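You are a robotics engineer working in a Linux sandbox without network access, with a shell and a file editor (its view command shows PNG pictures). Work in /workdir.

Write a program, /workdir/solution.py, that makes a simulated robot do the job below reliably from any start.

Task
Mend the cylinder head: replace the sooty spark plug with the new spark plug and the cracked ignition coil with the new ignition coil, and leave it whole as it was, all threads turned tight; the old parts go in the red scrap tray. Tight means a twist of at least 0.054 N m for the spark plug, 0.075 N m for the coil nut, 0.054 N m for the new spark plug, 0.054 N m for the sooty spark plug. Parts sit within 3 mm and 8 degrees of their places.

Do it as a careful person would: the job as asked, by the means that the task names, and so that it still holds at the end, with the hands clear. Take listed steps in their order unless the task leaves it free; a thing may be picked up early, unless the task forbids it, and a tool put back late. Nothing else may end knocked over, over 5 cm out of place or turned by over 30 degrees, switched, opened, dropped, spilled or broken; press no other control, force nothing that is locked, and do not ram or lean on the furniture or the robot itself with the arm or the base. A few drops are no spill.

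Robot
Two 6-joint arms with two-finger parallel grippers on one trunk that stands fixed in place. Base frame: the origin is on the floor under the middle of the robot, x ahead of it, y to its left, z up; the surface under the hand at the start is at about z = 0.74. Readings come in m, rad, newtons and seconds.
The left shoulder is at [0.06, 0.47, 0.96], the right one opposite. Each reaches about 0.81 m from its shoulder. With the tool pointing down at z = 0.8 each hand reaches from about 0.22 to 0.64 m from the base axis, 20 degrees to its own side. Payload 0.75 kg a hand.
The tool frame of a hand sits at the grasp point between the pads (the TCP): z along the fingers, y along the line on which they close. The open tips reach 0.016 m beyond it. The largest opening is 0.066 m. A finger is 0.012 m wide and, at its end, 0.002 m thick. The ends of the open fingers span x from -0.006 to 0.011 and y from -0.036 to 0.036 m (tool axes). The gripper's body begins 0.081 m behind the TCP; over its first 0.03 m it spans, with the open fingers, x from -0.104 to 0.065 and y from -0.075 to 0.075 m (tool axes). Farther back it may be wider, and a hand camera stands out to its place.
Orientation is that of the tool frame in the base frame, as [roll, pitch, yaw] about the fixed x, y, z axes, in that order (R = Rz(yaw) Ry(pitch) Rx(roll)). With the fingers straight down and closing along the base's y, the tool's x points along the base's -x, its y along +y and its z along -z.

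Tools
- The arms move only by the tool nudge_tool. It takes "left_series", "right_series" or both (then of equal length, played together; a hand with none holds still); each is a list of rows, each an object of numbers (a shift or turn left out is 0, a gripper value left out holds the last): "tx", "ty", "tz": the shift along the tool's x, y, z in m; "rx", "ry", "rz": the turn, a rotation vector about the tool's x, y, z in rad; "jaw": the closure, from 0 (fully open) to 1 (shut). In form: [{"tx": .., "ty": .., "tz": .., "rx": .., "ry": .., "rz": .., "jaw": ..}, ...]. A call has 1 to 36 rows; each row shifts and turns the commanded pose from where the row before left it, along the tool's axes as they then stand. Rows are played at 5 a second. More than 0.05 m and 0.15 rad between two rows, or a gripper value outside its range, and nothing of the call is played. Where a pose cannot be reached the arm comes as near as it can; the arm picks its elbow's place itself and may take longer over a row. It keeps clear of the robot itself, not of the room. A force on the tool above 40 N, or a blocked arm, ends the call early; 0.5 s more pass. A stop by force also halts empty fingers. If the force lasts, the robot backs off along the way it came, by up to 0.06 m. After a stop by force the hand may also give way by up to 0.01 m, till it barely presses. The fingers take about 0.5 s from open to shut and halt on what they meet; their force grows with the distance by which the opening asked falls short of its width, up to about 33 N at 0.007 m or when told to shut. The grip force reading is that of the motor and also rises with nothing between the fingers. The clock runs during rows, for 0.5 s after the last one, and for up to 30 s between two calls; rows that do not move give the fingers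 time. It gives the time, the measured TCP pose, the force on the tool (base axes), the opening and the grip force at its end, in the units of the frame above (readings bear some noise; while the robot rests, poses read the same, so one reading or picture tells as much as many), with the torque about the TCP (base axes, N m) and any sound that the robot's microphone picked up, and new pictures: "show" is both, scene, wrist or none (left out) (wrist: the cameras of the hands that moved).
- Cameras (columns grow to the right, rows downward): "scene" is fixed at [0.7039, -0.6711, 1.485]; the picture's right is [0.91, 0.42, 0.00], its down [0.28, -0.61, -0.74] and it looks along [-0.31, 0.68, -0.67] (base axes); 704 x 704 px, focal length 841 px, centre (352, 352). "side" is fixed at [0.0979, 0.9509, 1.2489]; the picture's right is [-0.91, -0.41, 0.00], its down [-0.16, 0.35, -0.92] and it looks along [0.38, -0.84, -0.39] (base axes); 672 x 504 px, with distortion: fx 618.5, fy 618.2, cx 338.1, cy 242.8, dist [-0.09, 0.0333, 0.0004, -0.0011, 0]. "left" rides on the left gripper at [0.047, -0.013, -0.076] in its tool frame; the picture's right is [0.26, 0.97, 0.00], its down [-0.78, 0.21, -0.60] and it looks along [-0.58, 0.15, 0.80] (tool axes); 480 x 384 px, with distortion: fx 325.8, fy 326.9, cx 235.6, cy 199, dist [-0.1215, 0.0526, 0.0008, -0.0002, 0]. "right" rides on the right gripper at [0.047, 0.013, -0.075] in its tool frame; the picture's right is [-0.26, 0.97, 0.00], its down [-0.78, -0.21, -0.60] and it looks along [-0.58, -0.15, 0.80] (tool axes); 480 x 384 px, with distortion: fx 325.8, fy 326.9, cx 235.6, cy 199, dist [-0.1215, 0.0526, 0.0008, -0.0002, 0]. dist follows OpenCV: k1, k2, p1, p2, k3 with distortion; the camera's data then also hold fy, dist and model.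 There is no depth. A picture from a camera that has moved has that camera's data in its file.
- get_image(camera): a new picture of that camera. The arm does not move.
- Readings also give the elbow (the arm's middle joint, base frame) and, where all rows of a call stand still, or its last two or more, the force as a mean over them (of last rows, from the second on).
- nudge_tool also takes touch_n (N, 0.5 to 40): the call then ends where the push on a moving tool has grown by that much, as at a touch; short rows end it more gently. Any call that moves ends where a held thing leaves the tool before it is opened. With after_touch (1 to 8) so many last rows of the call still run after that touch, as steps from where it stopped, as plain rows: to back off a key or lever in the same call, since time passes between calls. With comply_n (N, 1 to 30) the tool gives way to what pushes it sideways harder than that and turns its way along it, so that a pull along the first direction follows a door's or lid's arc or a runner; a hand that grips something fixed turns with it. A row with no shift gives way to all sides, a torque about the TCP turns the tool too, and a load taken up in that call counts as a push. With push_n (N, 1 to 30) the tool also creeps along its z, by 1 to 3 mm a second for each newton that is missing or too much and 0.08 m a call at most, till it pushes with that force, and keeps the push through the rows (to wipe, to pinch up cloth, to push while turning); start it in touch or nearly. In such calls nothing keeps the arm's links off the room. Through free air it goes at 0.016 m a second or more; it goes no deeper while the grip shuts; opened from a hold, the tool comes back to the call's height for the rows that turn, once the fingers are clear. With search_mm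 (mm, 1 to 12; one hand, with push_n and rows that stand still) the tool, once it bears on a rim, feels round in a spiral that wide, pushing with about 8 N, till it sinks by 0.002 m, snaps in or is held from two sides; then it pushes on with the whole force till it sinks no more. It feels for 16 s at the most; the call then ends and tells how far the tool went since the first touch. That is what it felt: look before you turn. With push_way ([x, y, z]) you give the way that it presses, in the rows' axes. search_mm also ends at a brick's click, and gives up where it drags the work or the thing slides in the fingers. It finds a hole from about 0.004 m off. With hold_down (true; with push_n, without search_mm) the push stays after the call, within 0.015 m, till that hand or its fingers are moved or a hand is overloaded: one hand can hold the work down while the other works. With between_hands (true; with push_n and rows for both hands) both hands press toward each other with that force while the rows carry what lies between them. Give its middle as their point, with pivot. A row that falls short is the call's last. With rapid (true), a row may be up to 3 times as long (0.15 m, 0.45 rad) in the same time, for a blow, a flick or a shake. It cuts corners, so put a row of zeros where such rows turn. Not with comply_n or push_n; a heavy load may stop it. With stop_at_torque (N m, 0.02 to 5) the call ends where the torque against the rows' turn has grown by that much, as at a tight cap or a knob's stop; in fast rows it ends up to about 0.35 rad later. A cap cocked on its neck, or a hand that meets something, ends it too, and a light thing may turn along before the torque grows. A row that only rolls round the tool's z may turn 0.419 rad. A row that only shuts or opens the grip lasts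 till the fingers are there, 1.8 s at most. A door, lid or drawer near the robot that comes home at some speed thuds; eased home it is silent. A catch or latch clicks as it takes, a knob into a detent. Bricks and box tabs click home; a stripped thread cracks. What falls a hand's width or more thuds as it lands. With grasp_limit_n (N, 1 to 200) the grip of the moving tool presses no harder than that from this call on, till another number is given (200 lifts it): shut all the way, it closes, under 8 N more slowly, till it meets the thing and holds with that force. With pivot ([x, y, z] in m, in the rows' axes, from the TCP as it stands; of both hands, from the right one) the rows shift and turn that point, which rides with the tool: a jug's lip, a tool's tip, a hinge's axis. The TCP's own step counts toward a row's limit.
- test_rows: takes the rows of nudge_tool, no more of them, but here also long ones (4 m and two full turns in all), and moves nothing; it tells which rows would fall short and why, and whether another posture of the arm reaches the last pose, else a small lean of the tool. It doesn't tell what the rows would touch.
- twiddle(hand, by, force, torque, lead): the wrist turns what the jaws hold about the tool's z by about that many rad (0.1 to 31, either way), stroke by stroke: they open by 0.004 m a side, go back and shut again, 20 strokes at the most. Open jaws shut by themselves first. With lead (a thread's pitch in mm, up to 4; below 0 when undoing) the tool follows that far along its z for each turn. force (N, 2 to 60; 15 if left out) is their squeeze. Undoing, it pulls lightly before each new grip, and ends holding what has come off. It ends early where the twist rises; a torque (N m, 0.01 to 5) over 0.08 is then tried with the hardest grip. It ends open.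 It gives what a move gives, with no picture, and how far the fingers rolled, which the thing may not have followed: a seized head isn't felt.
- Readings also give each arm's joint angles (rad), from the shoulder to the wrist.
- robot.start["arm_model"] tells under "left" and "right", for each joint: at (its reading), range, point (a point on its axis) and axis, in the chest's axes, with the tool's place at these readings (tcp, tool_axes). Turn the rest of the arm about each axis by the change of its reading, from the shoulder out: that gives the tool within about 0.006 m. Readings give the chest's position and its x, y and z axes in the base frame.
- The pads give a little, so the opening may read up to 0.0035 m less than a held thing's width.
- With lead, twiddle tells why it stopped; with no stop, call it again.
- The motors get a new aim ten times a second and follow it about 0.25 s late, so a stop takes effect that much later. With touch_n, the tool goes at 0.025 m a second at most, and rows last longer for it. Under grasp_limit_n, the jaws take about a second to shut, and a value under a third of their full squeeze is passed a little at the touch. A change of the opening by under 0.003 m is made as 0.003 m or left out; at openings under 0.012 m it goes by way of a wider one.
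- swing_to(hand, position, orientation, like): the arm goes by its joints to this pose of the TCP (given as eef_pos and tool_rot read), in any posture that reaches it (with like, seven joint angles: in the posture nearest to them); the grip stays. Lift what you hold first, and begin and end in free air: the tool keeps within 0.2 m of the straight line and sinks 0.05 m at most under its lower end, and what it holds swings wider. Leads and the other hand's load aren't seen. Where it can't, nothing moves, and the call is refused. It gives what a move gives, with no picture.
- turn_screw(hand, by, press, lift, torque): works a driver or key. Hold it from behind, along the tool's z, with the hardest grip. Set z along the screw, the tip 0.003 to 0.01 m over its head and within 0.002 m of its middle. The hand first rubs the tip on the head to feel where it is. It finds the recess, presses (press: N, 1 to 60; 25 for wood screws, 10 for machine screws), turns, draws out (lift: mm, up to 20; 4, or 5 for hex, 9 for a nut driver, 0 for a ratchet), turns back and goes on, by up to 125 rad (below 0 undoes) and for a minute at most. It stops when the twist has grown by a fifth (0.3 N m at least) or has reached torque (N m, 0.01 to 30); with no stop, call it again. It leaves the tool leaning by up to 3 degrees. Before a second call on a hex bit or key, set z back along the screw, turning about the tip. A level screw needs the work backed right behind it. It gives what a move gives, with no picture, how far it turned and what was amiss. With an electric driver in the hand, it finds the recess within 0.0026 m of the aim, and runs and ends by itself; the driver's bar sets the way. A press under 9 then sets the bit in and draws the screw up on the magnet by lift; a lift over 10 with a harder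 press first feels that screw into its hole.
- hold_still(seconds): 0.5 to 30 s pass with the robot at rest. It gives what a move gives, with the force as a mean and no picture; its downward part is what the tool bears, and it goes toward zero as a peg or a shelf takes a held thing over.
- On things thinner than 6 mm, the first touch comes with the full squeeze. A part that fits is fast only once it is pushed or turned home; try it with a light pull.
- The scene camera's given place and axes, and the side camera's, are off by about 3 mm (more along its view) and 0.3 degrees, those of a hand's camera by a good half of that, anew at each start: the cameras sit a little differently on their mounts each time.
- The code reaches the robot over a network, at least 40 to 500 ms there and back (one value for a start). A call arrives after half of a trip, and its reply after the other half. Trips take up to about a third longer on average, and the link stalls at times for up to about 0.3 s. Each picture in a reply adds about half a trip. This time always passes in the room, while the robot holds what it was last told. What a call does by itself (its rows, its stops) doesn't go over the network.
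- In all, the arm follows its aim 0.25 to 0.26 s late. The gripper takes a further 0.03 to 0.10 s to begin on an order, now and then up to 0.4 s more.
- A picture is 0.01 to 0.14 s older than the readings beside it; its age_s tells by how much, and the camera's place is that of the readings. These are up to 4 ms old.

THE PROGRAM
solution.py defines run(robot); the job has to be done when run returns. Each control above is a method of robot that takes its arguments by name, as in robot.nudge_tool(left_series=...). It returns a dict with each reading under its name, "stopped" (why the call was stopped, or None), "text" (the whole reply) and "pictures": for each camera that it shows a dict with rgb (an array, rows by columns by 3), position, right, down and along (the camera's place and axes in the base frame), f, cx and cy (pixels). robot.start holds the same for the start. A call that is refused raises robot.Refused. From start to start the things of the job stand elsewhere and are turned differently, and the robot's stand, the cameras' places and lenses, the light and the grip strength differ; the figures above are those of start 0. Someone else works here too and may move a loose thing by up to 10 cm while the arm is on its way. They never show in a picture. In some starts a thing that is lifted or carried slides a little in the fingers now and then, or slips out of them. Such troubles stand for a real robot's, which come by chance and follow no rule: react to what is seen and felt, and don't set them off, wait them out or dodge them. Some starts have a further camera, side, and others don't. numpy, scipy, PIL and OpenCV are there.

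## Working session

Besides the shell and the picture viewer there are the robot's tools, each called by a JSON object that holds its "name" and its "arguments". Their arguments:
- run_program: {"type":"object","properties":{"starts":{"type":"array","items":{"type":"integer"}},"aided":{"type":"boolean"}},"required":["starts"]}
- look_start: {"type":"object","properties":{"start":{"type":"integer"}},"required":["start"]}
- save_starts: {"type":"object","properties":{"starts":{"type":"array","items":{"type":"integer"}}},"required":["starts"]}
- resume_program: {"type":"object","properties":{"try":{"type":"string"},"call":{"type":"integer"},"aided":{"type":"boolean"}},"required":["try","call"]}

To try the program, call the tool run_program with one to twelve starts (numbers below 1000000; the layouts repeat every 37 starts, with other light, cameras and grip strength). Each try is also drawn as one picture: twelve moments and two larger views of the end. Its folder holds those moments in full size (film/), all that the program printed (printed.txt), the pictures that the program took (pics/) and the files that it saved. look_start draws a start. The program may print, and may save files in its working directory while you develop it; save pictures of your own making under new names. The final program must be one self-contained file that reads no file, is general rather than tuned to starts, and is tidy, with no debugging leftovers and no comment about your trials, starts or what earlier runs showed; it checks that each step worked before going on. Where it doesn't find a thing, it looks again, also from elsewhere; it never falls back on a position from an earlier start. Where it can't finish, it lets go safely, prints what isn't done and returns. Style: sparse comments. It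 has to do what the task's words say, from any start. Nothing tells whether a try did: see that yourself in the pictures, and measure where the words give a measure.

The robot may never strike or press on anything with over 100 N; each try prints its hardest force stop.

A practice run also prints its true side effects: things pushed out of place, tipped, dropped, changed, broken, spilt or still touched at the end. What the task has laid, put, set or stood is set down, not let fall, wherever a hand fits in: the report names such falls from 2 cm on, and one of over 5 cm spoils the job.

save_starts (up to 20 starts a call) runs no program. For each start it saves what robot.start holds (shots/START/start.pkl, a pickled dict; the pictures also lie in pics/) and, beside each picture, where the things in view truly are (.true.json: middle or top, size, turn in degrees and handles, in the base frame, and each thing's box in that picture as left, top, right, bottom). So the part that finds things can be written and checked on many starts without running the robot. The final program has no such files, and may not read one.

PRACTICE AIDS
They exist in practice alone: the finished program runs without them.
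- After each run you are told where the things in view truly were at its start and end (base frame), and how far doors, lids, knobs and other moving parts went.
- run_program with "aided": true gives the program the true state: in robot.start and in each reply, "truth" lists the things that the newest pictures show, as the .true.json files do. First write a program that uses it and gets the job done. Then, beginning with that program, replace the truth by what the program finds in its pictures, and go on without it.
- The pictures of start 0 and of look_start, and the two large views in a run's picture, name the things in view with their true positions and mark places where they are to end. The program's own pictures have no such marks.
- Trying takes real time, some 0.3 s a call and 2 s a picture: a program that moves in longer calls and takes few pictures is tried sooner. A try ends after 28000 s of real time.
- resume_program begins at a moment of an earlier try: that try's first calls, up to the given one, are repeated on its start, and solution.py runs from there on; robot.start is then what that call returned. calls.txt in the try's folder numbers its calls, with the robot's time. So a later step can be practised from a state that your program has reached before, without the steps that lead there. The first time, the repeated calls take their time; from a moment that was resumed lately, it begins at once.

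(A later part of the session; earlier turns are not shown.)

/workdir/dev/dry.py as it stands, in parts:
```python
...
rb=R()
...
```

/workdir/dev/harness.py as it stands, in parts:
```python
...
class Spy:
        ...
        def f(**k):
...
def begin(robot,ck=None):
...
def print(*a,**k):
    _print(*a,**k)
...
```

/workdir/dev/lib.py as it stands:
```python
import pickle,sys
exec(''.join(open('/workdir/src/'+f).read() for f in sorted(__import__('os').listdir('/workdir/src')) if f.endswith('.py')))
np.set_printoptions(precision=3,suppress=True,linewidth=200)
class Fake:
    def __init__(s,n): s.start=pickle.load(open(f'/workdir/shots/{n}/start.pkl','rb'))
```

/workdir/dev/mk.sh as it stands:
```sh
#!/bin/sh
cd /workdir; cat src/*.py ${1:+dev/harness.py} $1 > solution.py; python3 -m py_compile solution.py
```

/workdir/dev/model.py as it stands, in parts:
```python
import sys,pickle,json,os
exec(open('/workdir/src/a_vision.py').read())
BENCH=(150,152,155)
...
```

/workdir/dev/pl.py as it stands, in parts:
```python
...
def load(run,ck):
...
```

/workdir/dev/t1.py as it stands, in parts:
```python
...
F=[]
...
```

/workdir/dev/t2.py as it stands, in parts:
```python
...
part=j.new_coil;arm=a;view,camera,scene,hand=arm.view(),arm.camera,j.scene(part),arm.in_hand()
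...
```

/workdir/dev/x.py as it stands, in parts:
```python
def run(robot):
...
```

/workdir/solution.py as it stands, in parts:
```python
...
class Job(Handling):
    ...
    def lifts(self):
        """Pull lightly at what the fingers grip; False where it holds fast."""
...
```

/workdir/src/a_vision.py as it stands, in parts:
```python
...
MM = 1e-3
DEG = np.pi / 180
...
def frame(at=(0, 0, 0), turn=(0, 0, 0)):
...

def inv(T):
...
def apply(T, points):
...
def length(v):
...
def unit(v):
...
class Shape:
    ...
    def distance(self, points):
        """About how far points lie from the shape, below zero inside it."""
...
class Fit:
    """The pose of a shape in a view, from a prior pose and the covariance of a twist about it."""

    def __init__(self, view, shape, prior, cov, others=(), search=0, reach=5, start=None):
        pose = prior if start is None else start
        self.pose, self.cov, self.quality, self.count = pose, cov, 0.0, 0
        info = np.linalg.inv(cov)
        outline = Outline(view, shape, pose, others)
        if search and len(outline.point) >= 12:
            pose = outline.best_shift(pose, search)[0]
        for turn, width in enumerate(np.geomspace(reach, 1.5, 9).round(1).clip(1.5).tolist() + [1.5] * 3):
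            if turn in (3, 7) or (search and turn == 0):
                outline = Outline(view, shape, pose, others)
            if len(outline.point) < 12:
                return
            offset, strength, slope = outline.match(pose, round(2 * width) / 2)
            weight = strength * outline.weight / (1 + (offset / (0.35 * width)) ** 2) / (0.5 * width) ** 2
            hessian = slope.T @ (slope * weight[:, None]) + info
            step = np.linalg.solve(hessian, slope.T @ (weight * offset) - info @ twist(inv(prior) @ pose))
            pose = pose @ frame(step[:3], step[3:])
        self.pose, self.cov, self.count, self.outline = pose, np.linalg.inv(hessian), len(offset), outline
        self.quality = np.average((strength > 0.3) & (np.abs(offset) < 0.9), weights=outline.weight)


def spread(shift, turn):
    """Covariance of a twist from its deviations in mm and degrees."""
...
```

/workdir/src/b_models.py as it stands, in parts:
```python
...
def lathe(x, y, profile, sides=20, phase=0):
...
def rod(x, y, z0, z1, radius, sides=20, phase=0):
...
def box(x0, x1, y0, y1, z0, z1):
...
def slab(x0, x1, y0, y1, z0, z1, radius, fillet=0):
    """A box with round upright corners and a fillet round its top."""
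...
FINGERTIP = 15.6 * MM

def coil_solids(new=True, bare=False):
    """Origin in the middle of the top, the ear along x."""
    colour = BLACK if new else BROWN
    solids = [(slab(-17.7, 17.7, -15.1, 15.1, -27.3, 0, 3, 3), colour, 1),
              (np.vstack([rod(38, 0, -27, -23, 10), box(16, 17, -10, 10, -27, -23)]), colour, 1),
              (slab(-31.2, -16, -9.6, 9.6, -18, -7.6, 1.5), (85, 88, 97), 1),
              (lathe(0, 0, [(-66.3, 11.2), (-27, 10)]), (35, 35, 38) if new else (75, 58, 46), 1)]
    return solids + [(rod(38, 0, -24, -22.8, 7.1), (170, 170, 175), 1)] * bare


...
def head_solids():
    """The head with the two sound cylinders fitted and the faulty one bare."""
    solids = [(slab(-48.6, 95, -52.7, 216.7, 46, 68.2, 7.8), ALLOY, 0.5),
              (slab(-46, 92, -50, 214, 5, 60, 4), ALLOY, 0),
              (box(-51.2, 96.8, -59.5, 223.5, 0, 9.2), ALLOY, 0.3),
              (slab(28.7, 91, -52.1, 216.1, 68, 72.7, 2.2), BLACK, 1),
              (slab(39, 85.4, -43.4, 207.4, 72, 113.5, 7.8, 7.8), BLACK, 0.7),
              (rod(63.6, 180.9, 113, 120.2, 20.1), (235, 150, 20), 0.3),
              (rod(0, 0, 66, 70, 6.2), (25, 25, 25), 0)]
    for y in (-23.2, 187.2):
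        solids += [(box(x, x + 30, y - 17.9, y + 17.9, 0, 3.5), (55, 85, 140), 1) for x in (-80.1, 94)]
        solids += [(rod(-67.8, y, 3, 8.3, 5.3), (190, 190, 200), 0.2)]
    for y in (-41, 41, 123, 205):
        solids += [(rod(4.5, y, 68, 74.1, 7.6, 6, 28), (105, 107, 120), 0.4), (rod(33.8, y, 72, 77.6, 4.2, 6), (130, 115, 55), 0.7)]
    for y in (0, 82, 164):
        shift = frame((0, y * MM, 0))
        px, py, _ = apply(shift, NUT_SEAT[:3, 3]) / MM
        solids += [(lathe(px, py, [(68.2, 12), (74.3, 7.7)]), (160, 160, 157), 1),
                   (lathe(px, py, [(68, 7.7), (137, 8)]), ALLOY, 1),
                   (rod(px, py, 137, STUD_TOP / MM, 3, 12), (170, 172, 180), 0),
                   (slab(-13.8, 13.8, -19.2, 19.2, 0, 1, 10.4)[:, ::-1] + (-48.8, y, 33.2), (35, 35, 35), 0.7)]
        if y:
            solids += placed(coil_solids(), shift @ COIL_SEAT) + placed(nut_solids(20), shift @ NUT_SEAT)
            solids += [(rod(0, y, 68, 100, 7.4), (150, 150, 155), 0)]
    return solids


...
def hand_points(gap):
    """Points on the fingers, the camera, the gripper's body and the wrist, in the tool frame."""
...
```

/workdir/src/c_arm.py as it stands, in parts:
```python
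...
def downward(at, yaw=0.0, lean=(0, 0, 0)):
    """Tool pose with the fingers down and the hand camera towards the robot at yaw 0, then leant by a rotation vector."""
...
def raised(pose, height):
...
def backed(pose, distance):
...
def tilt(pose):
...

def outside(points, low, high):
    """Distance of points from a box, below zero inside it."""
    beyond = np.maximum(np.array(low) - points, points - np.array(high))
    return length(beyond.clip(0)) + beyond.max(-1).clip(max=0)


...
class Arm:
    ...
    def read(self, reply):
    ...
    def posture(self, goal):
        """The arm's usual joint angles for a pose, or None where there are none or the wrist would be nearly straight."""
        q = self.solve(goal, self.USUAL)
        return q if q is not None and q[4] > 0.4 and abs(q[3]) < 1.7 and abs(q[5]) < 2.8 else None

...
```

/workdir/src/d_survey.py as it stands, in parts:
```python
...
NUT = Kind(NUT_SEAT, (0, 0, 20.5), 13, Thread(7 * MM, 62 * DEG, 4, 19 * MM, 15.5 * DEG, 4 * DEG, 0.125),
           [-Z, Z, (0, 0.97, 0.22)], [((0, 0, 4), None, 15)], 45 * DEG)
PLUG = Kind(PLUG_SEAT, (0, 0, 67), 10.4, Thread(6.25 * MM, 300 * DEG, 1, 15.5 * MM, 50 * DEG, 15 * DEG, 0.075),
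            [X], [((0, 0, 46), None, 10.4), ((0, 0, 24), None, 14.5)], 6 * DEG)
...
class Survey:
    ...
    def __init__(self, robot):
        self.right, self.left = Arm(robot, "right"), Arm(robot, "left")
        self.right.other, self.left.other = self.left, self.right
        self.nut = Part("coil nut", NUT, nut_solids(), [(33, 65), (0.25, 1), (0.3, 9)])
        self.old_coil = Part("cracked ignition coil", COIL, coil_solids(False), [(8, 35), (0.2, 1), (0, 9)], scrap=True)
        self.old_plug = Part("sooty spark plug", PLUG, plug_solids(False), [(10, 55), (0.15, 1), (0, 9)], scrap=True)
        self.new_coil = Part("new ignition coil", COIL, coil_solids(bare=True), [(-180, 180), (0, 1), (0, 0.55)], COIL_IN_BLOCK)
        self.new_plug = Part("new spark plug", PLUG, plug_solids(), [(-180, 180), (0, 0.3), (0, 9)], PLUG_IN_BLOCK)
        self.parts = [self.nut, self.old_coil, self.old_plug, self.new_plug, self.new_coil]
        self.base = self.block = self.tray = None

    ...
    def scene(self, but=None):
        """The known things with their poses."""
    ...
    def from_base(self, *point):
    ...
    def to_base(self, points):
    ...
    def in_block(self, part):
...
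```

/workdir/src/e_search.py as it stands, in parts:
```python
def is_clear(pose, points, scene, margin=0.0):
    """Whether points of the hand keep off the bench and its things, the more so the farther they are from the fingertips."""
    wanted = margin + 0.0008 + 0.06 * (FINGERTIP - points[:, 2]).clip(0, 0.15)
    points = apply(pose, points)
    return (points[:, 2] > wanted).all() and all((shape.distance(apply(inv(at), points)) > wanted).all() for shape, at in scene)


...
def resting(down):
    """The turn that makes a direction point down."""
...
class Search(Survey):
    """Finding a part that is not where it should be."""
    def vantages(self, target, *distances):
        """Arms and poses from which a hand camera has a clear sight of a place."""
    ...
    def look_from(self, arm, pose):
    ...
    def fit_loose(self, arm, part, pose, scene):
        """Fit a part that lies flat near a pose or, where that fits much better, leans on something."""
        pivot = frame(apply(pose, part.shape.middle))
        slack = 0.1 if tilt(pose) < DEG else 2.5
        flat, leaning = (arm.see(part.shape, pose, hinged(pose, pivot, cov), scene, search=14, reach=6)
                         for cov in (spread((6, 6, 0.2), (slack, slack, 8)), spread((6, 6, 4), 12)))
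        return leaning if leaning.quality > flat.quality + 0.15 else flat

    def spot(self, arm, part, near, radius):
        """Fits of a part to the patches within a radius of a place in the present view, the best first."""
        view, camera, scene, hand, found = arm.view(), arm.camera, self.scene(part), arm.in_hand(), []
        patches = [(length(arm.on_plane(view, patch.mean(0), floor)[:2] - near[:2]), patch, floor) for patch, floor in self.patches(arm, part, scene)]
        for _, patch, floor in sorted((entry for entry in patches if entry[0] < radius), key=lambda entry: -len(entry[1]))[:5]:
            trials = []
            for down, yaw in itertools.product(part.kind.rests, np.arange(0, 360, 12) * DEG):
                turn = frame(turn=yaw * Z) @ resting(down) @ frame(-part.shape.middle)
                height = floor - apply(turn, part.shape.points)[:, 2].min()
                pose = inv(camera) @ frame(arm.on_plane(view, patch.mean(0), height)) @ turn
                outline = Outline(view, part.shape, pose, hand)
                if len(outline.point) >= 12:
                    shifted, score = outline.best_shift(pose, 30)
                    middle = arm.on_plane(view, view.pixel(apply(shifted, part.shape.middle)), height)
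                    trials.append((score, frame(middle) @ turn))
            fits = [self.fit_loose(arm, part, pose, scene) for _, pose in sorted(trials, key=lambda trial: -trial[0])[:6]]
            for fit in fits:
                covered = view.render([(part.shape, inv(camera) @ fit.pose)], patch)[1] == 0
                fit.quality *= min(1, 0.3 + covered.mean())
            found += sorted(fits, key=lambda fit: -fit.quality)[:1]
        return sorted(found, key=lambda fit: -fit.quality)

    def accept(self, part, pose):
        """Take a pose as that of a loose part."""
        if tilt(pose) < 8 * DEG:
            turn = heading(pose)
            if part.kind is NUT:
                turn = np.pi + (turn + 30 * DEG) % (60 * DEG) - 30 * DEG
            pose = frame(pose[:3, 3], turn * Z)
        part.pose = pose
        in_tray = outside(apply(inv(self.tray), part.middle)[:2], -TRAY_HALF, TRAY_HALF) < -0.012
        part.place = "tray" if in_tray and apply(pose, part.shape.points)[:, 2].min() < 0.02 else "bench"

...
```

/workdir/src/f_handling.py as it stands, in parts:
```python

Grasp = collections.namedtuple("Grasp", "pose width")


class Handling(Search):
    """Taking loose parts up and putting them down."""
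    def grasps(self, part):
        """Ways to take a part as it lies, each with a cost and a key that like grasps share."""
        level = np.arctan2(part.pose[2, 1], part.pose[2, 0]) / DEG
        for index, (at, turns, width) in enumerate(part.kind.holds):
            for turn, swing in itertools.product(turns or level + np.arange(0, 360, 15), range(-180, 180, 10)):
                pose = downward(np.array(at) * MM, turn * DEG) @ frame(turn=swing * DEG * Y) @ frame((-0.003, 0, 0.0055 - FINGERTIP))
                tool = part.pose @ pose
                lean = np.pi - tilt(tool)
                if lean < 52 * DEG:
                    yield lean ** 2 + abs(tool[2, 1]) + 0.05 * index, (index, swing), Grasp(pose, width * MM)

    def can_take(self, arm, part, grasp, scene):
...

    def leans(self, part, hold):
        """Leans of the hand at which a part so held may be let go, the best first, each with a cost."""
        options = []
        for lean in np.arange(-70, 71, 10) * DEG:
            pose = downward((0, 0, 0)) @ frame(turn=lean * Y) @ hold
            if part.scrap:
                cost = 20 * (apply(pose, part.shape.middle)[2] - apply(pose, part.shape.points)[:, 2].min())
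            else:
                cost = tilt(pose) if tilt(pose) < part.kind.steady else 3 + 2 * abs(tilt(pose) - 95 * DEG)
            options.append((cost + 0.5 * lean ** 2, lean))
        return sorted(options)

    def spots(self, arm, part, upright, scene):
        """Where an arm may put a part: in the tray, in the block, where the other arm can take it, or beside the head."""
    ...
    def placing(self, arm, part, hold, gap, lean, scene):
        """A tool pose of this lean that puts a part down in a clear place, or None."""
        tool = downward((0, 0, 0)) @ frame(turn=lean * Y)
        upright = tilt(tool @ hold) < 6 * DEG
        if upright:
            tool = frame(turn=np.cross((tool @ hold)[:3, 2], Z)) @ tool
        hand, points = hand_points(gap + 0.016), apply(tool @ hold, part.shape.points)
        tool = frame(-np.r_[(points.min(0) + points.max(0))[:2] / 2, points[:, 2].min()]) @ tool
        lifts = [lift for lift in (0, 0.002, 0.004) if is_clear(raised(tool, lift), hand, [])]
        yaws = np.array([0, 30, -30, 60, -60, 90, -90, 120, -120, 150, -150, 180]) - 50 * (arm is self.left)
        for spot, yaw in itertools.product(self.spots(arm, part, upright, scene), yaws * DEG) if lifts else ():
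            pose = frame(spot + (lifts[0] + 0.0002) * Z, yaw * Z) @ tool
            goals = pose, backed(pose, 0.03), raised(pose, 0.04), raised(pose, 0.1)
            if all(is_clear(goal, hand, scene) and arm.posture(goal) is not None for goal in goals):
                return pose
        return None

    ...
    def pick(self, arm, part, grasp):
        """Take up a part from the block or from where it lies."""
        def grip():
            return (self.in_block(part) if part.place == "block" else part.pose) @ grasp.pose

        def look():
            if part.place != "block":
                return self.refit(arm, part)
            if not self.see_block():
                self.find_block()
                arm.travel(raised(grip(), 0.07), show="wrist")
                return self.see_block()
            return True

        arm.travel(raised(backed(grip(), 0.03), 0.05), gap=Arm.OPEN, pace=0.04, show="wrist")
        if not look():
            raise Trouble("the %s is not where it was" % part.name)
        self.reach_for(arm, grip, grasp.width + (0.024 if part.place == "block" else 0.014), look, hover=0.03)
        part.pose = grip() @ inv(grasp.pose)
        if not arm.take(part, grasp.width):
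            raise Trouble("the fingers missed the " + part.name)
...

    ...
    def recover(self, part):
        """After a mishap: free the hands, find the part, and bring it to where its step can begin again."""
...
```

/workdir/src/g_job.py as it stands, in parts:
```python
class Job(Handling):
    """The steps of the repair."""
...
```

View /workdir/dev/m.png

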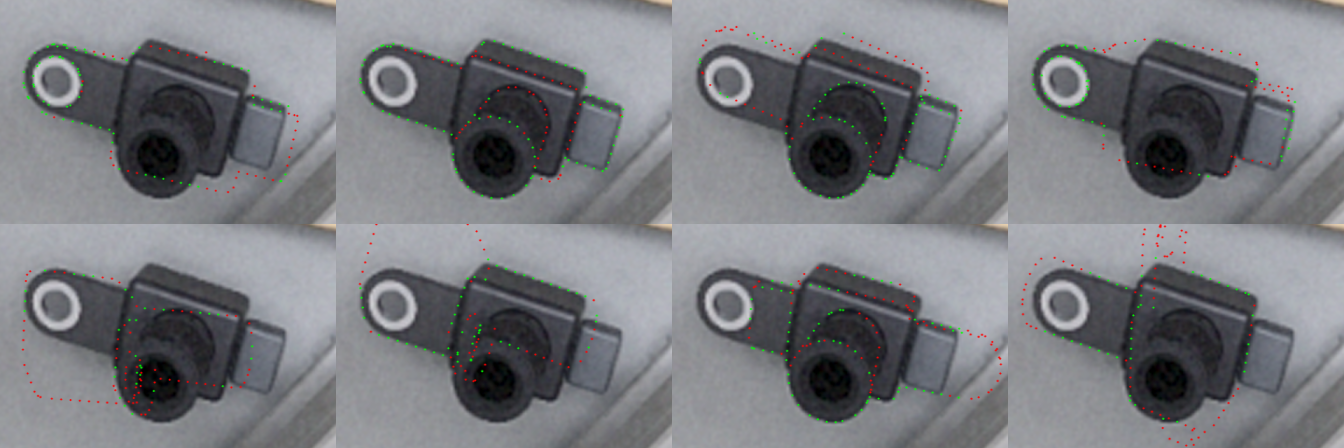

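```bash
cd /workdir && python3 - <<'E'
import re
s=open('src/a_vision.py').read()
s=s.replace("""        self.quality = np.average((strength > 0.3) & (np.abs(offset) < 0.9), weights=outline.weight)
""","""        hits = (strength > 0.3) & (np.abs(offset) < 0.9)
        self.quality = np.average(hits, weights=outline.weight * (length(outline.change) if bold else 1))
""")
s=s.replace('''    """The pose of a shape in a view, from a prior pose and the covariance of a twist about it."""

    def __init__(self, view, shape, prior, cov, others=(), search=0, reach=5, start=None):''','''    """The pose of a shape in a view, from a prior pose and the covariance of a twist about it.
    Its quality is the share of the edges that were found; with bold, they count by their contrast."""

    def __init__(self, view, shape, prior, cov, others=(), search=0, reach=5, start=None, bold=False):''')
open('src/a_vision.py','w').write(s)
s=open('src/b_models.py').read()
s=s.replace("def coil_solids(new=True, bare=False):","def coil_solids(new=True):")
s=s.replace("""    solids = [(slab(-17.7, 17.7, -15.1, 15.1, -27.3, 0, 3, 3), colour, 1),
              (np.vstack([rod(38, 0, -27, -23, 10), box(16, 17, -10, 10, -27, -23)]), colour, 1),
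              (slab(-31.2, -16, -9.6, 9.6, -18, -7.6, 1.5), (85, 88, 97), 1),
              (lathe(0, 0, [(-66.3, 11.2), (-27, 10)]), (35, 35, 38) if new else (75, 58, 46), 1)]
    return solids + [(rod(38, 0, -24, -22.8, 7.1), (170, 170, 175), 1)] * bare
""","""    return [(slab(-17.7, 17.7, -15.1, 15.1, -27.3, 0, 3, 3), colour, 1),
            (np.vstack([rod(38, 0, -27, -23, 10), box(16, 17, -10, 10, -27, -23)]), colour, 1),
            (rod(38, 0, -27.2, -22.8, 7.1), (170, 170, 175), 1),
            (slab(-31.2, -16, -9.6, 9.6, -18, -7.6, 1.5), (85, 88, 97), 1),
            (lathe(0, 0, [(-66.3, 11.2), (-27, 10)]), (35, 35, 38) if new else (75, 58, 46), 1)]
""")
open('src/b_models.py','w').write(s)
s=open('src/d_survey.py').read()
s=s.replace("coil_solids(bare=True)","coil_solids()")
open('src/d_survey.py','w').write(s)
s=open('src/e_search.py').read()
s=s.replace("""scene, search=14, reach=6)
                         for cov in (spread((6, 6, 0.2), (slack, slack, 8)), spread((6, 6, 4), 12)))
        return leaning if leaning.quality > flat.quality + 0.15 else flat""","""scene, search=14, reach=6, bold=True)
                         for cov in (spread((6, 6, 0.2), (slack, slack, 8)), spread((6, 6, 4), 12)))
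        sunk = apply(leaning.pose, part.shape.points)[:, 2].min() < -0.003
        return leaning if leaning.quality > flat.quality + 0.15 and not sunk else flat""")
open('src/e_search.py','w').write(s)
E
python3 dev/t2.py; python3 dev/t1.py
```

```text
0.7611940298507464 False [-0.067 -0.079  0.238]
0.66 0 -60 -> [ -18.779 -104.301   33.141] 0 -59 0.45 0.95
0.64 180 -60 -> [ -10.281 -104.619   33.171] 180 -65 0.77 0.97
0.47 180 -72 -> [ -10.282 -104.618   33.173] 180 -65 0.78 0.97
0.47 77 -150 -> [ -10.521 -115.49    22.254] 78 -149 0.34 0.88
0.47 68 108 -> [ -17.395 -109.925   30.825] 70 105 0.40 0.69
0.46 180 120 -> [-17.884 -90.749  33.14 ] 178 122 0.47 0.82
0.46 87 -150 -> [  -9.858 -118.914   14.755] 87 -153 0.41 0.81
0.46 68 120 -> [ -15.747 -109.109   30.766] 70 109 0.30 0.70
0.7611940298507464 False [-0.067 -0.079  0.238]
new ignition coil [(array([170.,  64.]), 791, np.float64(0.0))] 0.8642680644989014
8.347710847854614
   [ -10.282 -104.618   33.173] 179.6463472961627 -64.88392472715326 0.777344018989024 167
coil nut [(array([93., 67.]), 74, np.float64(0.0)), (array([335.,   6.]), 65, np.float64(0.028))] 0.6154091358184814
5.450165033340454
   [  47.626 -156.01     5.249] 0.0013456339412593575 138.78842141978606 0.8775385271065504 40
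   [-128.326  -51.333   35.866] 103.26855867236355 30.73657035551001 0.0848280564938984 17
sooty spark plug [(array([274.,  21.]), 505, np.float64(0.028)), (array([93., 67.]), 88, np.float64(0.0)), (array([311.,   5.]), 38, np.float64(0.028))] 0.5832977294921875
6.587599515914917
   [  36.632 -148.539    7.604] 90.41976428443684 156.52960627616653 0.27675722428468197 65
   [-98.736 -50.994  36.025] 89.93554264461851 -148.01456102024574 0.23476123391895576 69
   [-106.791  -37.534   35.78 ] 90.4071469373365 25.9702004486284 0.160500306917908 75
cracked ignition coil [(array([274.,  21.]), 501, np.float64(0.028))] 0.5919895172119141
6.559848308563232
   [-71.386 -76.328  50.409] 79.67713007947766 -5.146492312335556 0.18225761027517096 133
```

```bash
cd /workdir && cat > dev/dry_rec.py <<'E'
# exec'd inside dry.py: recovery planning with a fake world
import time,copy
rng=np.random.default_rng(n+int(os.environ.get('SEED',0)))
def settle(part,pose,floor=0):
    if tilt(pose)<(50 if part.kind is NUT else 8)*DEG: down=-Z
    else:
        d=-pose[2,:3]
        if part.kind is PLUG: down=unit(d*[1,1,0])
        else: down=max((unit(np.array(r,float)) for r in part.kind.rests),key=lambda r:r@d)
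    w=pose[:3,:3]@down;ax=np.cross(w,-Z);turn=frame(turn=unit(ax)*np.arccos(np.clip(-w[2],-1,1)))@frame(turn=pose[:3,:3])
    P=frame(apply(pose,part.shape.middle))@turn@frame(-part.shape.middle)
    return raised(P,floor-apply(P,part.shape.points)[:,2].min())
STORY=[]
def locate(s,part):
    if part.kind is PLUG and not part.scrap and length(part.pose[:2,3]-s.in_block(part)[:2,3])<.01 and tilt(part.pose)<.1: part.place='block';STORY.append('block');return
    s.accept(part,settle(part,part.pose));STORY.append(f't{tilt(part.pose)/DEG:.0f}')
    for d in ((.36,),(.19,.25,.31)):
        v=next(s.vantages(part.middle,*d),None)
        if v is None: STORY.append(f'NOVANT{d[0]}')
        else: s.look_from(*v)
Search.locate=locate
Search.refit=lambda s,a,p:True
pk=Handling.pick
def pick(s,arm,part,g): STORY.append(arm.side[0].upper());return pk(s,arm,part,g)
Handling.pick=pick
def run(robot):
    job=begin(robot)
    for look in (job.find_head, job.survey_head, job.find_block, job.ready_left, job.find_tray): look()
    for trial in range(int(os.environ.get('N',5))):
        k=int(os.environ.get('P',trial%5));part=job.parts[k]
        for p in job.parts: p.place='lost'
        for p in (job.new_plug,job.new_coil)[max(k-2,0):]: p.place='block'
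        for a in (job.left,job.right): a.held=None
        while True:
            pose=frame((rng.uniform(-.17,.1),rng.uniform(-.2,.28) if part.scrap else rng.uniform(-.3,.05),0),rng.uniform(0,7)*Z)@resting(part.kind.rests[rng.integers(len(part.kind.rests))])@frame(-part.shape.middle)
            pose=raised(pose,-apply(pose,part.shape.points)[:,2].min());pts=apply(pose,part.shape.points)
            if job.to_base(pts)[:,0].min()>.2 and min(sh.distance(apply(inv(at),pts)).min() for sh,at in job.scene())>.003: break
        gap=min(sh.distance(apply(inv(at),pts)).min() for sh,at in job.scene()[:3])
        part.pose=pose;STORY[:]=[];t=time.process_time();t0=rb.r['time_s']
        try:
            job.recover(part)
            if not part.scrap: job.pick(job.right,part,Grasp(part.grip,part.width));job.right.held=None
            res='ok'
        except Trouble as e:
            import traceback;res='FAIL '+str(e)[-32:]+' '+'>'.join(f.name for f in traceback.extract_tb(e.__traceback__)[1:])[-60:]
        print(n,part.name[:9],job.to_base(apply(pose,part.shape.middle))[:2].round(2).tolist(),f'gap{gap*1e3:.0f}',*STORY,res,f'cpu{time.process_time()-t:.0f} sim{rb.r["time_s"]-t0:.0f}')
E
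cat > dev/rec.sh <<'E'
#!/bin/sh
cd /workdir; export OMP_NUM_THREADS=1 OPENBLAS_NUM_THREADS=1
printf '%s\n' "$@" | xargs -P2 -I{} sh -c 'python3 dev/dry.py {} /workdir/dev/dry_rec.py 2>/tmp/dry_err{} | grep -v ^time; tail -3 /tmp/dry_err{}'
E
sh dev/mk.sh dev/x.py; time timeout 550 sh dev/rec.sh 0 10
```

```text
0 coil nut [0.46, -0.2] gap19 t0 FAIL s where the hands cannot take it recover cpu4 sim14
0 cracked i [0.26, 0.12] gap33 t77 FAIL s where the hands cannot take it recover cpu3 sim17
0 sooty spa [0.46, -0.2] gap11 t90 FAIL s where the hands cannot take it recover cpu4 sim15
0 new spark [0.27, -0.34] gap111 t90 R t90 R t90 R t90 R t90 R FAIL park plug could not be set right recover cpu12 sim151
0 new ignit [0.35, -0.18] gap13 t68 R t0 NOVANT0.36 NOVANT0.19 R ok cpu3 sim54
10 coil nut [0.47, -0.46] gap83 t180 R t180 R t180 R t180 R t180 R FAIL  coil nut could not be set right recover cpu17 sim153
10 cracked i [0.3, -0.3] gap3 t77 FAIL s where the hands cannot take it recover cpu3 sim15
10 sooty spa [0.3, -0.11] gap10 t90 FAIL s where the hands cannot take it recover cpu4 sim13
10 new spark [0.28, -0.23] gap13 t90 FAIL s where the hands cannot take it recover cpu4 sim17
10 new ignit [0.28, -0.48] gap46 t68 R t0 NOVANT0.36 NOVANT0.19 R ok cpu4 sim70
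real	0m37.304s
user	1m6.876s
sys	0m0.682s
```

```bash
cd /workdir && cat > dev/geo.py <<'E'
exec(open('/workdir/dev/lib.py').read())
import json,glob,time
def world(n):
    j=Job(Fake(n));th=[t for f in glob.glob(f'/workdir/shots/{n}/pics/*.true.json') for t in json.load(open(f))['things']]
    O=np.array([t for t in th if t['name']=='cylinder head'][0]['centre'])-[.022,.082,.074]
    B=[t for t in th if t['name']=='spares block'];B=B[0] if B else dict(centre=O+[0,-.2,0],yaw=-90)
    j.block=frame((*(B['centre']-O)[:2],0),(B['yaw']+90)*DEG*Z);j.tray=frame((-.043,.362,0));j.base=j.left.base=j.right.base=frame(-O)
    for p in j.parts[:3]: p.place='lost'
    return j
def lie(j,part,x,y,rest,yaw):
    pose=frame(j.from_base(x,y,0)*[1,1,0],yaw*DEG*Z)@resting(part.kind.rests[rest])@frame(-part.shape.middle)
    part.pose=raised(pose,-apply(pose,part.shape.points)[:,2].min());part.place='bench'
E
cat > dev/t3.py <<'E'
exec(open('/workdir/dev/geo.py').read())
j=world(0);a=j.right
for part,rest in((j.new_plug,0),(j.nut,1),(j.nut,2)):
  for yaw in(0,90,180):
    lie(j,part,.3,-.4,rest,yaw);sc=j.scene(part);out={}
    for c,key,g in j.grasps(part):
        pose, hand = part.pose @ g.pose, hand_points(g.width + 0.014)
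        why=('self' if part.shape.distance(apply(g.pose, hand_points(g.width + 0.003))).min() <= 0 else 'floor' if not is_clear(pose,hand,[]) else 'part' if not is_clear(pose,hand,[(part.shape,part.pose)]) else 'reach' if a.posture(pose) is None else 'OK' if j.can_take(a,part,g,sc) else 'other')
        if abs((part.pose@g.pose)[2,1])<.02: out.setdefault(key,set()).add(why)
    print(part.name,rest,yaw,*[f"{k[0]}/{k[1]}:{'OK' if 'OK' in v else '+'.join(v)}" for k,v in sorted(out.items())])
E
python3 dev/t3.py
```

```text
new spark plug 0 0 0/-140:floor 0/-130:floor 0/-120:floor 0/-110:floor 0/-100:reach 0/-90:OK 0/-80:OK 0/-70:other 0/-60:floor 0/-50:floor 0/-40:floor 0/40:floor 0/50:floor 0/60:floor 0/70:floor 0/80:reach 0/90:reach 0/100:reach 0/110:reach 0/120:floor 0/130:floor 0/140:floor 1/-140:floor 1/-130:floor 1/-120:floor 1/-110:floor 1/-100:reach 1/-90:reach 1/-80:OK 1/-70:other 1/-60:floor 1/-50:floor 1/-40:floor 1/40:floor 1/50:floor 1/60:floor 1/70:floor 1/80:reach 1/90:reach 1/100:reach 1/110:reach 1/120:floor 1/130:floor 1/140:floor
new spark plug 0 90 0/-140:floor 0/-130:floor 0/-120:floor 0/-110:floor 0/-100:reach 0/-90:OK 0/-80:OK 0/-70:OK 0/-60:floor 0/-50:floor 0/-40:floor 0/40:floor 0/50:floor 0/60:floor 0/70:floor 0/80:OK 0/90:reach 0/100:reach 0/110:OK 0/120:floor 0/130:floor 0/140:floor 1/-140:floor 1/-130:floor 1/-120:floor 1/-110:floor 1/-100:reach 1/-90:reach 1/-80:OK 1/-70:OK 1/-60:floor 1/-50:floor 1/-40:floor 1/40:floor 1/50:floor 1/60:floor 1/70:floor 1/80:OK 1/90:reach 1/100:reach 1/110:OK 1/120:floor 1/130:floor 1/140:floor
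new spark plug 0 180 0/-140:floor 0/-130:floor 0/-120:floor 0/-110:floor 0/-100:reach 0/-90:reach 0/-80:reach 0/-70:reach 0/-60:floor 0/-50:floor 0/-40:floor 0/40:floor 0/50:floor 0/60:floor 0/70:floor 0/80:reach 0/90:reach 0/100:OK 0/110:other 0/120:floor 0/130:floor 0/140:floor 1/-140:floor 1/-130:floor 1/-120:floor 1/-110:floor 1/-100:reach 1/-90:reach 1/-80:reach 1/-70:reach 1/-60:floor 1/-50:floor 1/-40:floor 1/40:floor 1/50:floor 1/60:floor 1/70:floor 1/80:reach 1/90:OK 1/100:OK 1/110:other 1/120:floor 1/130:floor 1/140:floor
coil nut 1 0 0/-180:reach 0/-170:floor 0/-160:floor 0/-150:floor 0/-140:floor 0/-130:floor 0/130:floor 0/140:floor 0/150:floor 0/160:floor 0/170:floor
coil nut 1 90 0/-180:reach 0/-170:floor 0/-160:floor 0/-150:floor 0/-140:floor 0/-130:floor 0/130:floor 0/140:floor 0/150:floor 0/160:floor 0/170:floor
coil nut 1 180 0/-180:reach 0/-170:floor 0/-160:floor 0/-150:floor 0/-140:floor 0/-130:floor 0/130:floor 0/140:floor 0/150:floor 0/160:floor 0/170:floor
coil nut 2 0 0/-150:floor 0/-140:floor 0/-130:floor 0/-120:floor 0/-110:reach 0/-100:reach 0/-90:reach 0/-80:reach 0/-70:floor 0/-60:floor 0/60:floor 0/70:floor 0/80:floor 0/90:reach 0/100:reach 0/110:OK 0/120:other 0/130:other 0/140:floor 0/150:floor
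coil nut 2 90 0/-150:floor 0/-140:floor 0/-130:floor 0/-120:floor 0/-110:other 0/-100:reach 0/-90:reach 0/-80:other 0/-70:floor 0/-60:floor 0/60:floor 0/70:floor 0/80:floor 0/90:reach 0/100:reach 0/110:other 0/120:other 0/130:other 0/140:floor 0/150:floor
coil nut 2 180 0/-150:floor 0/-140:floor 0/-130:floor 0/-120:floor 0/-110:reach 0/-100:OK 0/-90:other 0/-80:other 0/-70:floor 0/-60:floor 0/60:floor 0/70:floor 0/80:floor 0/90:reach 0/100:reach 0/110:reach 0/120:reach 0/130:reach 0/140:floor 0/150:floor
```

```bash
cd /workdir && python3 - <<'E'
s=open('src/c_arm.py').read()
s=s.replace("q is not None and q[4] > 0.4 and abs(q[3]) < 1.7 and abs(q[5]) < 2.8","q is not None and q[4] > 0.25 and abs(q[3]) < 1.7 and abs(q[5]) < 2.85")
open('src/c_arm.py','w').write(s)
s=open('src/f_handling.py').read()
old=s[s.index("        level = np.arctan2"):s.index("    def leans")]
new='''        level, floor = np.arctan2(part.pose[2, 1], part.pose[2, 0]) / DEG, lowest(part.pose, part.shape.points)
        for index, (at, turns, width) in enumerate(part.kind.holds):
            hand = hand_points(width * MM + Grasp.SPARE)
            for turn, swing in itertools.product(turns or level + np.arange(0, 360, 15), range(-180, 180, 10)):
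                pose = downward(np.array(at) * MM, turn * DEG) @ frame(turn=swing * DEG * Y) @ frame((-0.003, 0, 0.006 - FINGERTIP))
                tool = part.pose @ pose
                lean = np.pi - tilt(tool)
                short = max(floor + 0.001 - lowest(tool, hand), 0) / np.cos(lean)
                if lean < 55 * DEG and short < 0.005:
                    yield lean ** 2 + abs(tool[2, 1]) + 0.05 * index + 50 * short, (index, swing), Grasp(backed(pose, short), width * MM)

    def can_take(self, arm, part, grasp, scene):
        pose, hand = part.pose @ grasp.pose, hand_points(grasp.width + Grasp.SPARE)
        hover = backed(pose, 0.03)
        return (part.shape.distance(apply(grasp.pose, hand_points(grasp.width + 0.003))).min() > 0
                and all(is_clear(backed(pose, way), hand, [(part.shape, part.pose)] + scene) for way in (0, 0.01, 0.02, 0.03))
                and all(is_clear(raised(start, way), hand, scene) for start in (pose, hover) for way in (0.02, 0.05, 0.09))
                and all(arm.posture(goal) is not None for goal in (pose, hover, raised(hover, 0.1))))

'''
s=s.replace(old,new)
s=s.replace('Grasp = collections.namedtuple("Grasp", "pose width")','Grasp = collections.namedtuple("Grasp", "pose width")\nSPARE = 12 * MM')
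s=s.replace("Grasp.SPARE","SPARE")
s=s.replace("apply(pose, part.shape.points)[:, 2].min()","lowest(pose, part.shape.points)")
s=s.replace("grasp.width + (0.024 if part.place == \"block\" else 0.014)","grasp.width + SPARE * (2 if part.place == \"block\" else 1)")
open('src/f_handling.py','w').write(s)
s=open('src/e_search.py').read()
s=s.replace("apply(pose, part.shape.points)[:, 2].min()","lowest(pose, part.shape.points)").replace("apply(leaning.pose, part.shape.points)[:, 2].min()","lowest(leaning.pose, part.shape.points)").replace("apply(turn, part.shape.points)[:, 2].min()","lowest(turn, part.shape.points)")
s=s.replace("wanted = margin + 0.0008 + 0.06 * (FINGERTIP - points[:, 2]).clip(0, 0.15)","wanted = margin + 0.0008 + 0.05 * (FINGERTIP - points[:, 2]).clip(0, 0.15)")
open('src/e_search.py','w').write(s)
s=open('src/c_arm.py').read()
s=s.replace("def outside(points, low, high):","def lowest(pose, points):\n    return apply(pose, points)[:, 2].min()\n\n\ndef outside(points, low, high):")
open('src/c_arm.py','w').write(s)
s=open('dev/dry_rec.py').read()
s=s.replace("    for d in ((.36,)","    pl,part.place=part.place,'lost'\n    for d in ((.36,)").replace("else: s.look_from(*v)","else: s.look_from(*v)\n    part.place=pl")
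open('dev/dry_rec.py','w').write(s)
E
sed -i 's/g.width + 0.014/g.width + SPARE/; s/,.3,-.4,/,.32,-.33,/' dev/t3.py; python3 dev/t3.py | sed 's/floor/f/g;s/reach/r/g'; sh dev/mk.sh dev/x.py; time timeout 550 sh dev/rec.sh 0 10 5 23
```

```text
new spark plug 0 0 0/-140:f 0/-130:r 0/-120:r 0/-110:r 0/-100:OK 0/-90:OK 0/-80:OK 0/-70:other 0/-60:other 0/-50:other 0/40:f 0/50:r 0/60:r 0/70:r 0/80:other 0/90:OK 0/100:OK 0/110:r 0/120:r 0/130:r 1/-140:f 1/-130:r 1/-120:r 1/-110:r 1/-100:OK 1/-90:OK 1/-80:OK 1/-70:other 1/-60:other 1/-50:other 1/40:f 1/50:r 1/60:r 1/70:r 1/80:OK 1/90:OK 1/100:OK 1/110:r 1/120:r 1/130:r
new spark plug 0 90 0/-140:f 0/-130:OK 0/-120:OK 0/-110:OK 0/-100:OK 0/-90:OK 0/-80:OK 0/-70:OK 0/-60:OK 0/-50:other 0/40:f 0/50:OK 0/60:OK 0/70:OK 0/80:OK 0/90:OK 0/100:OK 0/110:OK 0/120:OK 0/130:OK 1/-140:f 1/-130:OK 1/-120:OK 1/-110:OK 1/-100:OK 1/-90:OK 1/-80:OK 1/-70:OK 1/-60:OK 1/-50:other 1/40:f 1/50:OK 1/60:OK 1/70:OK 1/80:OK 1/90:OK 1/100:OK 1/110:OK 1/120:OK 1/130:OK
new spark plug 0 180 0/-140:f 0/-130:r 0/-120:r 0/-110:r 0/-100:OK 0/-90:OK 0/-80:OK 0/-70:r 0/-60:r 0/-50:r 0/40:f 0/50:r 0/60:r 0/70:r 0/80:OK 0/90:OK 0/100:OK 0/110:other 0/120:other 0/130:other 1/-140:f 1/-130:r 1/-120:r 1/-110:r 1/-100:other 1/-90:OK 1/-80:OK 1/-70:r 1/-60:r 1/-50:r 1/40:f 1/50:r 1/60:r 1/70:r 1/80:OK 1/90:OK 1/100:OK 1/110:other 1/120:other 1/130:other
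coil nut 1 0 0/-180:OK 0/-170:OK 0/-160:r+other 0/-150:r+other 0/-140:r+other 0/130:f 0/140:r+other 0/150:r+other 0/160:OK 0/170:OK
coil nut 1 90 0/-180:OK 0/-170:OK 0/-160:r+other 0/-150:r+other 0/-140:r+other 0/130:f 0/140:r+other 0/150:r+other 0/160:OK 0/170:OK
coil nut 1 180 0/-180:OK 0/-170:OK 0/-160:r+other 0/-150:r+other 0/-140:r+other 0/130:f 0/140:r+other 0/150:r+other 0/160:OK 0/170:OK
coil nut 2 0 0/-150:r 0/-140:r 0/-130:r 0/-120:r 0/-110:OK 0/-100:OK 0/-90:r 0/-80:r 0/-70:r 0/-60:f 0/60:r 0/70:r 0/80:r 0/90:r 0/100:OK 0/110:OK 0/120:other 0/130:other 0/140:other
coil nut 2 90 0/-150:other 0/-140:other 0/-130:other 0/-120:other 0/-110:other 0/-100:other 0/-90:other 0/-80:other 0/-70:other 0/-60:f 0/60:other 0/70:other 0/80:other 0/90:other 0/100:other 0/110:other 0/120:other 0/130:other 0/140:other
coil nut 2 180 0/-150:r 0/-140:r 0/-130:r 0/-120:r 0/-110:OK 0/-100:OK 0/-90:other 0/-80:other 0/-70:other 0/-60:f 0/60:r 0/70:r 0/80:r 0/90:other 0/100:OK 0/110:OK 0/120:r 0/130:r 0/140:r
0 coil nut [0.46, -0.2] gap19 t0 R t0 R ok cpu4 sim64
0 cracked i [0.26, 0.12] gap33 t77 L ok cpu3 sim49
0 sooty spa [0.46, -0.2] gap11 t90 R t90 L ok cpu8 sim83
0 new spark [0.27, -0.34] gap111 t90 R block R ok cpu3 sim60
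0 new ignit [0.35, -0.18] gap13 t68 R t0 R ok cpu3 sim58
10 coil nut [0.47, -0.46] gap83 t180 R t180 R t180 R t180 R t103 R FAIL  coil nut could not be set right recover cpu13 sim181
10 cracked i [0.3, -0.3] gap3 t77 FAIL s where the hands cannot take it recover cpu3 sim15
10 sooty spa [0.3, -0.11] gap10 t90 FAIL s where the hands cannot take it recover cpu3 sim13
10 new spark [0.28, -0.23] gap13 t90 FAIL s where the hands cannot take it recover cpu3 sim17
10 new ignit [0.28, -0.48] gap46 t68 R t0 R ok cpu4 sim61
5 coil nut [0.23, -0.3] gap99 t0 R t0 R ok cpu4 sim60
5 cracked i [0.28, -0.13] gap7 t68 FAIL s where the hands cannot take it recover cpu4 sim17
5 sooty spa [0.27, 0.09] gap15 t90 FAIL a pose is out of reach recover>locate>look_from>travel>go>_move>move cpu1 sim14
5 new spark [0.35, -0.28] gap30 t90 R t90 R t90 R t90 R t90 R FAIL park plug could not be set right recover cpu12 sim165
5 new ignit [0.28, -0.33] gap90 t77 R t77 R t77 R t77 R t77 R FAIL tion coil could not be set right recover cpu11 sim130
23 coil nut [0.5, -0.21] gap7 t180 R t103 R t0 R ok cpu7 sim103
23 cracked i [0.37, 0.01] gap3 t87 L ok cpu3 sim51
23 sooty spa [0.41, -0.31] gap41 t90 R t90 L ok cpu12 sim79
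23 new spark [0.39, -0.3] gap46 t90 R t90 R t90 R block R ok cpu9 sim122
23 new ignit [0.57, -0.43] gap174 t77 R t0 R ok cpu3 sim62
real	1m8.528s
user	2m5.756s
sys	0m1.598s
```

```bash
cd /workdir && python3 - <<'E'
s=open('src/f_handling.py').read()
old=s[s.index("        yaws = np.array([0, 30, -30"):s.index("            goals = pose, backed")]
new='''        # A part that must be turned further is laid so that the hand can lean sideways to it both ways.
        yaws = sorted(np.arange(-165, 180, 30) + 15, key=lambda yaw: abs(abs(yaw) - (0 if upright or part.scrap else 90)))
        for spot, yaw in itertools.product(self.spots(arm, part, upright, scene), yaws) if lifts else ():
            outward = self.to_base(spot) - arm.pivots[0]
            pose = frame(spot + (lifts[0] + 0.0002) * Z, (np.arctan2(outward[1], outward[0]) + yaw * DEG) * Z) @ tool
'''
s=s.replace(old,new).replace("np.arange(-165, 180, 30) + 15","range(-150, 151, 30)")
open('src/f_handling.py','w').write(s)
s=open('dev/dry_rec.py').read()
s=s.replace("import traceback;res=","import traceback;res=(str([(f.name,f.lineno) for f in traceback.extract_tb(e.__traceback__) if f.name=='travel']) if 'reach' in str(e) else '')+")
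open('dev/dry_rec.py','w').write(s)
E
sh dev/mk.sh dev/x.py; time timeout 550 sh dev/rec.sh 10 5 23 18; grep -n -A16 "def travel" solution.py
```

```text
10 coil nut [0.47, -0.46] gap83 t180 R t180 R t180 R t180 R t103 R FAIL  coil nut could not be set right recover cpu12 sim184
10 cracked i [0.3, -0.3] gap3 t77 FAIL s where the hands cannot take it recover cpu3 sim15
10 sooty spa [0.3, -0.11] gap10 t90 FAIL s where the hands cannot take it recover cpu3 sim13
10 new spark [0.28, -0.23] gap13 t90 FAIL s where the hands cannot take it recover cpu3 sim17
10 new ignit [0.28, -0.48] gap46 t68 R t0 R ok cpu3 sim60
5 coil nut [0.23, -0.3] gap99 t0 R t0 R ok cpu3 sim59
5 cracked i [0.28, -0.13] gap7 t68 FAIL s where the hands cannot take it recover cpu3 sim17
5 sooty spa [0.27, 0.09] gap15 t90 [('travel', 804)]FAIL a pose is out of reach recover>locate>look_from>travel>go>_move>move cpu1 sim14
5 new spark [0.35, -0.28] gap30 t90 R t90 R t90 R t90 R t90 R FAIL park plug could not be set right recover cpu10 sim148
5 new ignit [0.28, -0.33] gap90 t77 R t77 R t77 R t77 R t77 R FAIL tion coil could not be set right recover cpu8 sim147
23 coil nut [0.5, -0.21] gap7 t180 R t103 R t0 R ok cpu6 sim103
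23 cracked i [0.37, 0.01] gap3 t87 L ok cpu2 sim51
23 sooty spa [0.41, -0.31] gap41 t90 R t90 L ok cpu12 sim76
23 new spark [0.39, -0.3] gap46 t90 R t90 R t90 R block R ok cpu8 sim123
23 new ignit [0.57, -0.43] gap174 t77 R t0 R t0 R t0 R t0 R FAIL tion coil could not be set right recover cpu11 sim133
18 coil nut [0.52, -0.19] gap35 t0 R t0 R ok cpu4 sim65
18 cracked i [0.52, -0.27] gap89 t0 R t0 L ok cpu12 sim78
18 sooty spa [0.51, -0.22] gap58 t90 R t90 L ok cpu10 sim86
18 new spark [0.5, -0.27] gap89 t90 R t90 R t90 R t90 R t90 R FAIL park plug could not be set right recover cpu13 sim152
18 new ignit [0.49, -0.35] gap130 t87 R t0 R ok cpu3 sim60
790:    def travel(self, goal, **options):
791-        """Go to a pose over everything on the bench."""
792-        pose, body = self.pose, hand_points(self.gap)
793-        if self.held:
794-            body = np.vstack([body, apply(self.held.pose, self.held.shape.points)])
795-        steps = [between(pose, goal, share) for share in np.linspace(0, 1, 20)]
796-        swept = np.vstack([apply(step, body) - step[2, 3] * Z for step in steps])
797-        over_head = outside(swept[:, :2], (-0.05, -0.05), (0.095, 0.22)) < 0.05
798-        height = (np.where(over_head, 0.178, 0.09) - swept[:, 2]).max()
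799-        goals = [raised(p, height - p[2, 3]) for p in (pose, goal) if p[2, 3] < height - 0.003] + [goal]
800-        path = self.path(goals, 0.03)
801-        if path is None or path[-1][4] < 0:
802-            start, end = (raised(p, max(0.19 - swept[:, 2].min() - p[2, 3], 0)) for p in (pose, goal))
803-            self.go(start)
804-            self.go(end, swing=True)
805-            goals = [goal]
806-        self.go(*goals, **options)
real	1m15.763s
user	2m23.806s
sys	0m1.527s
```

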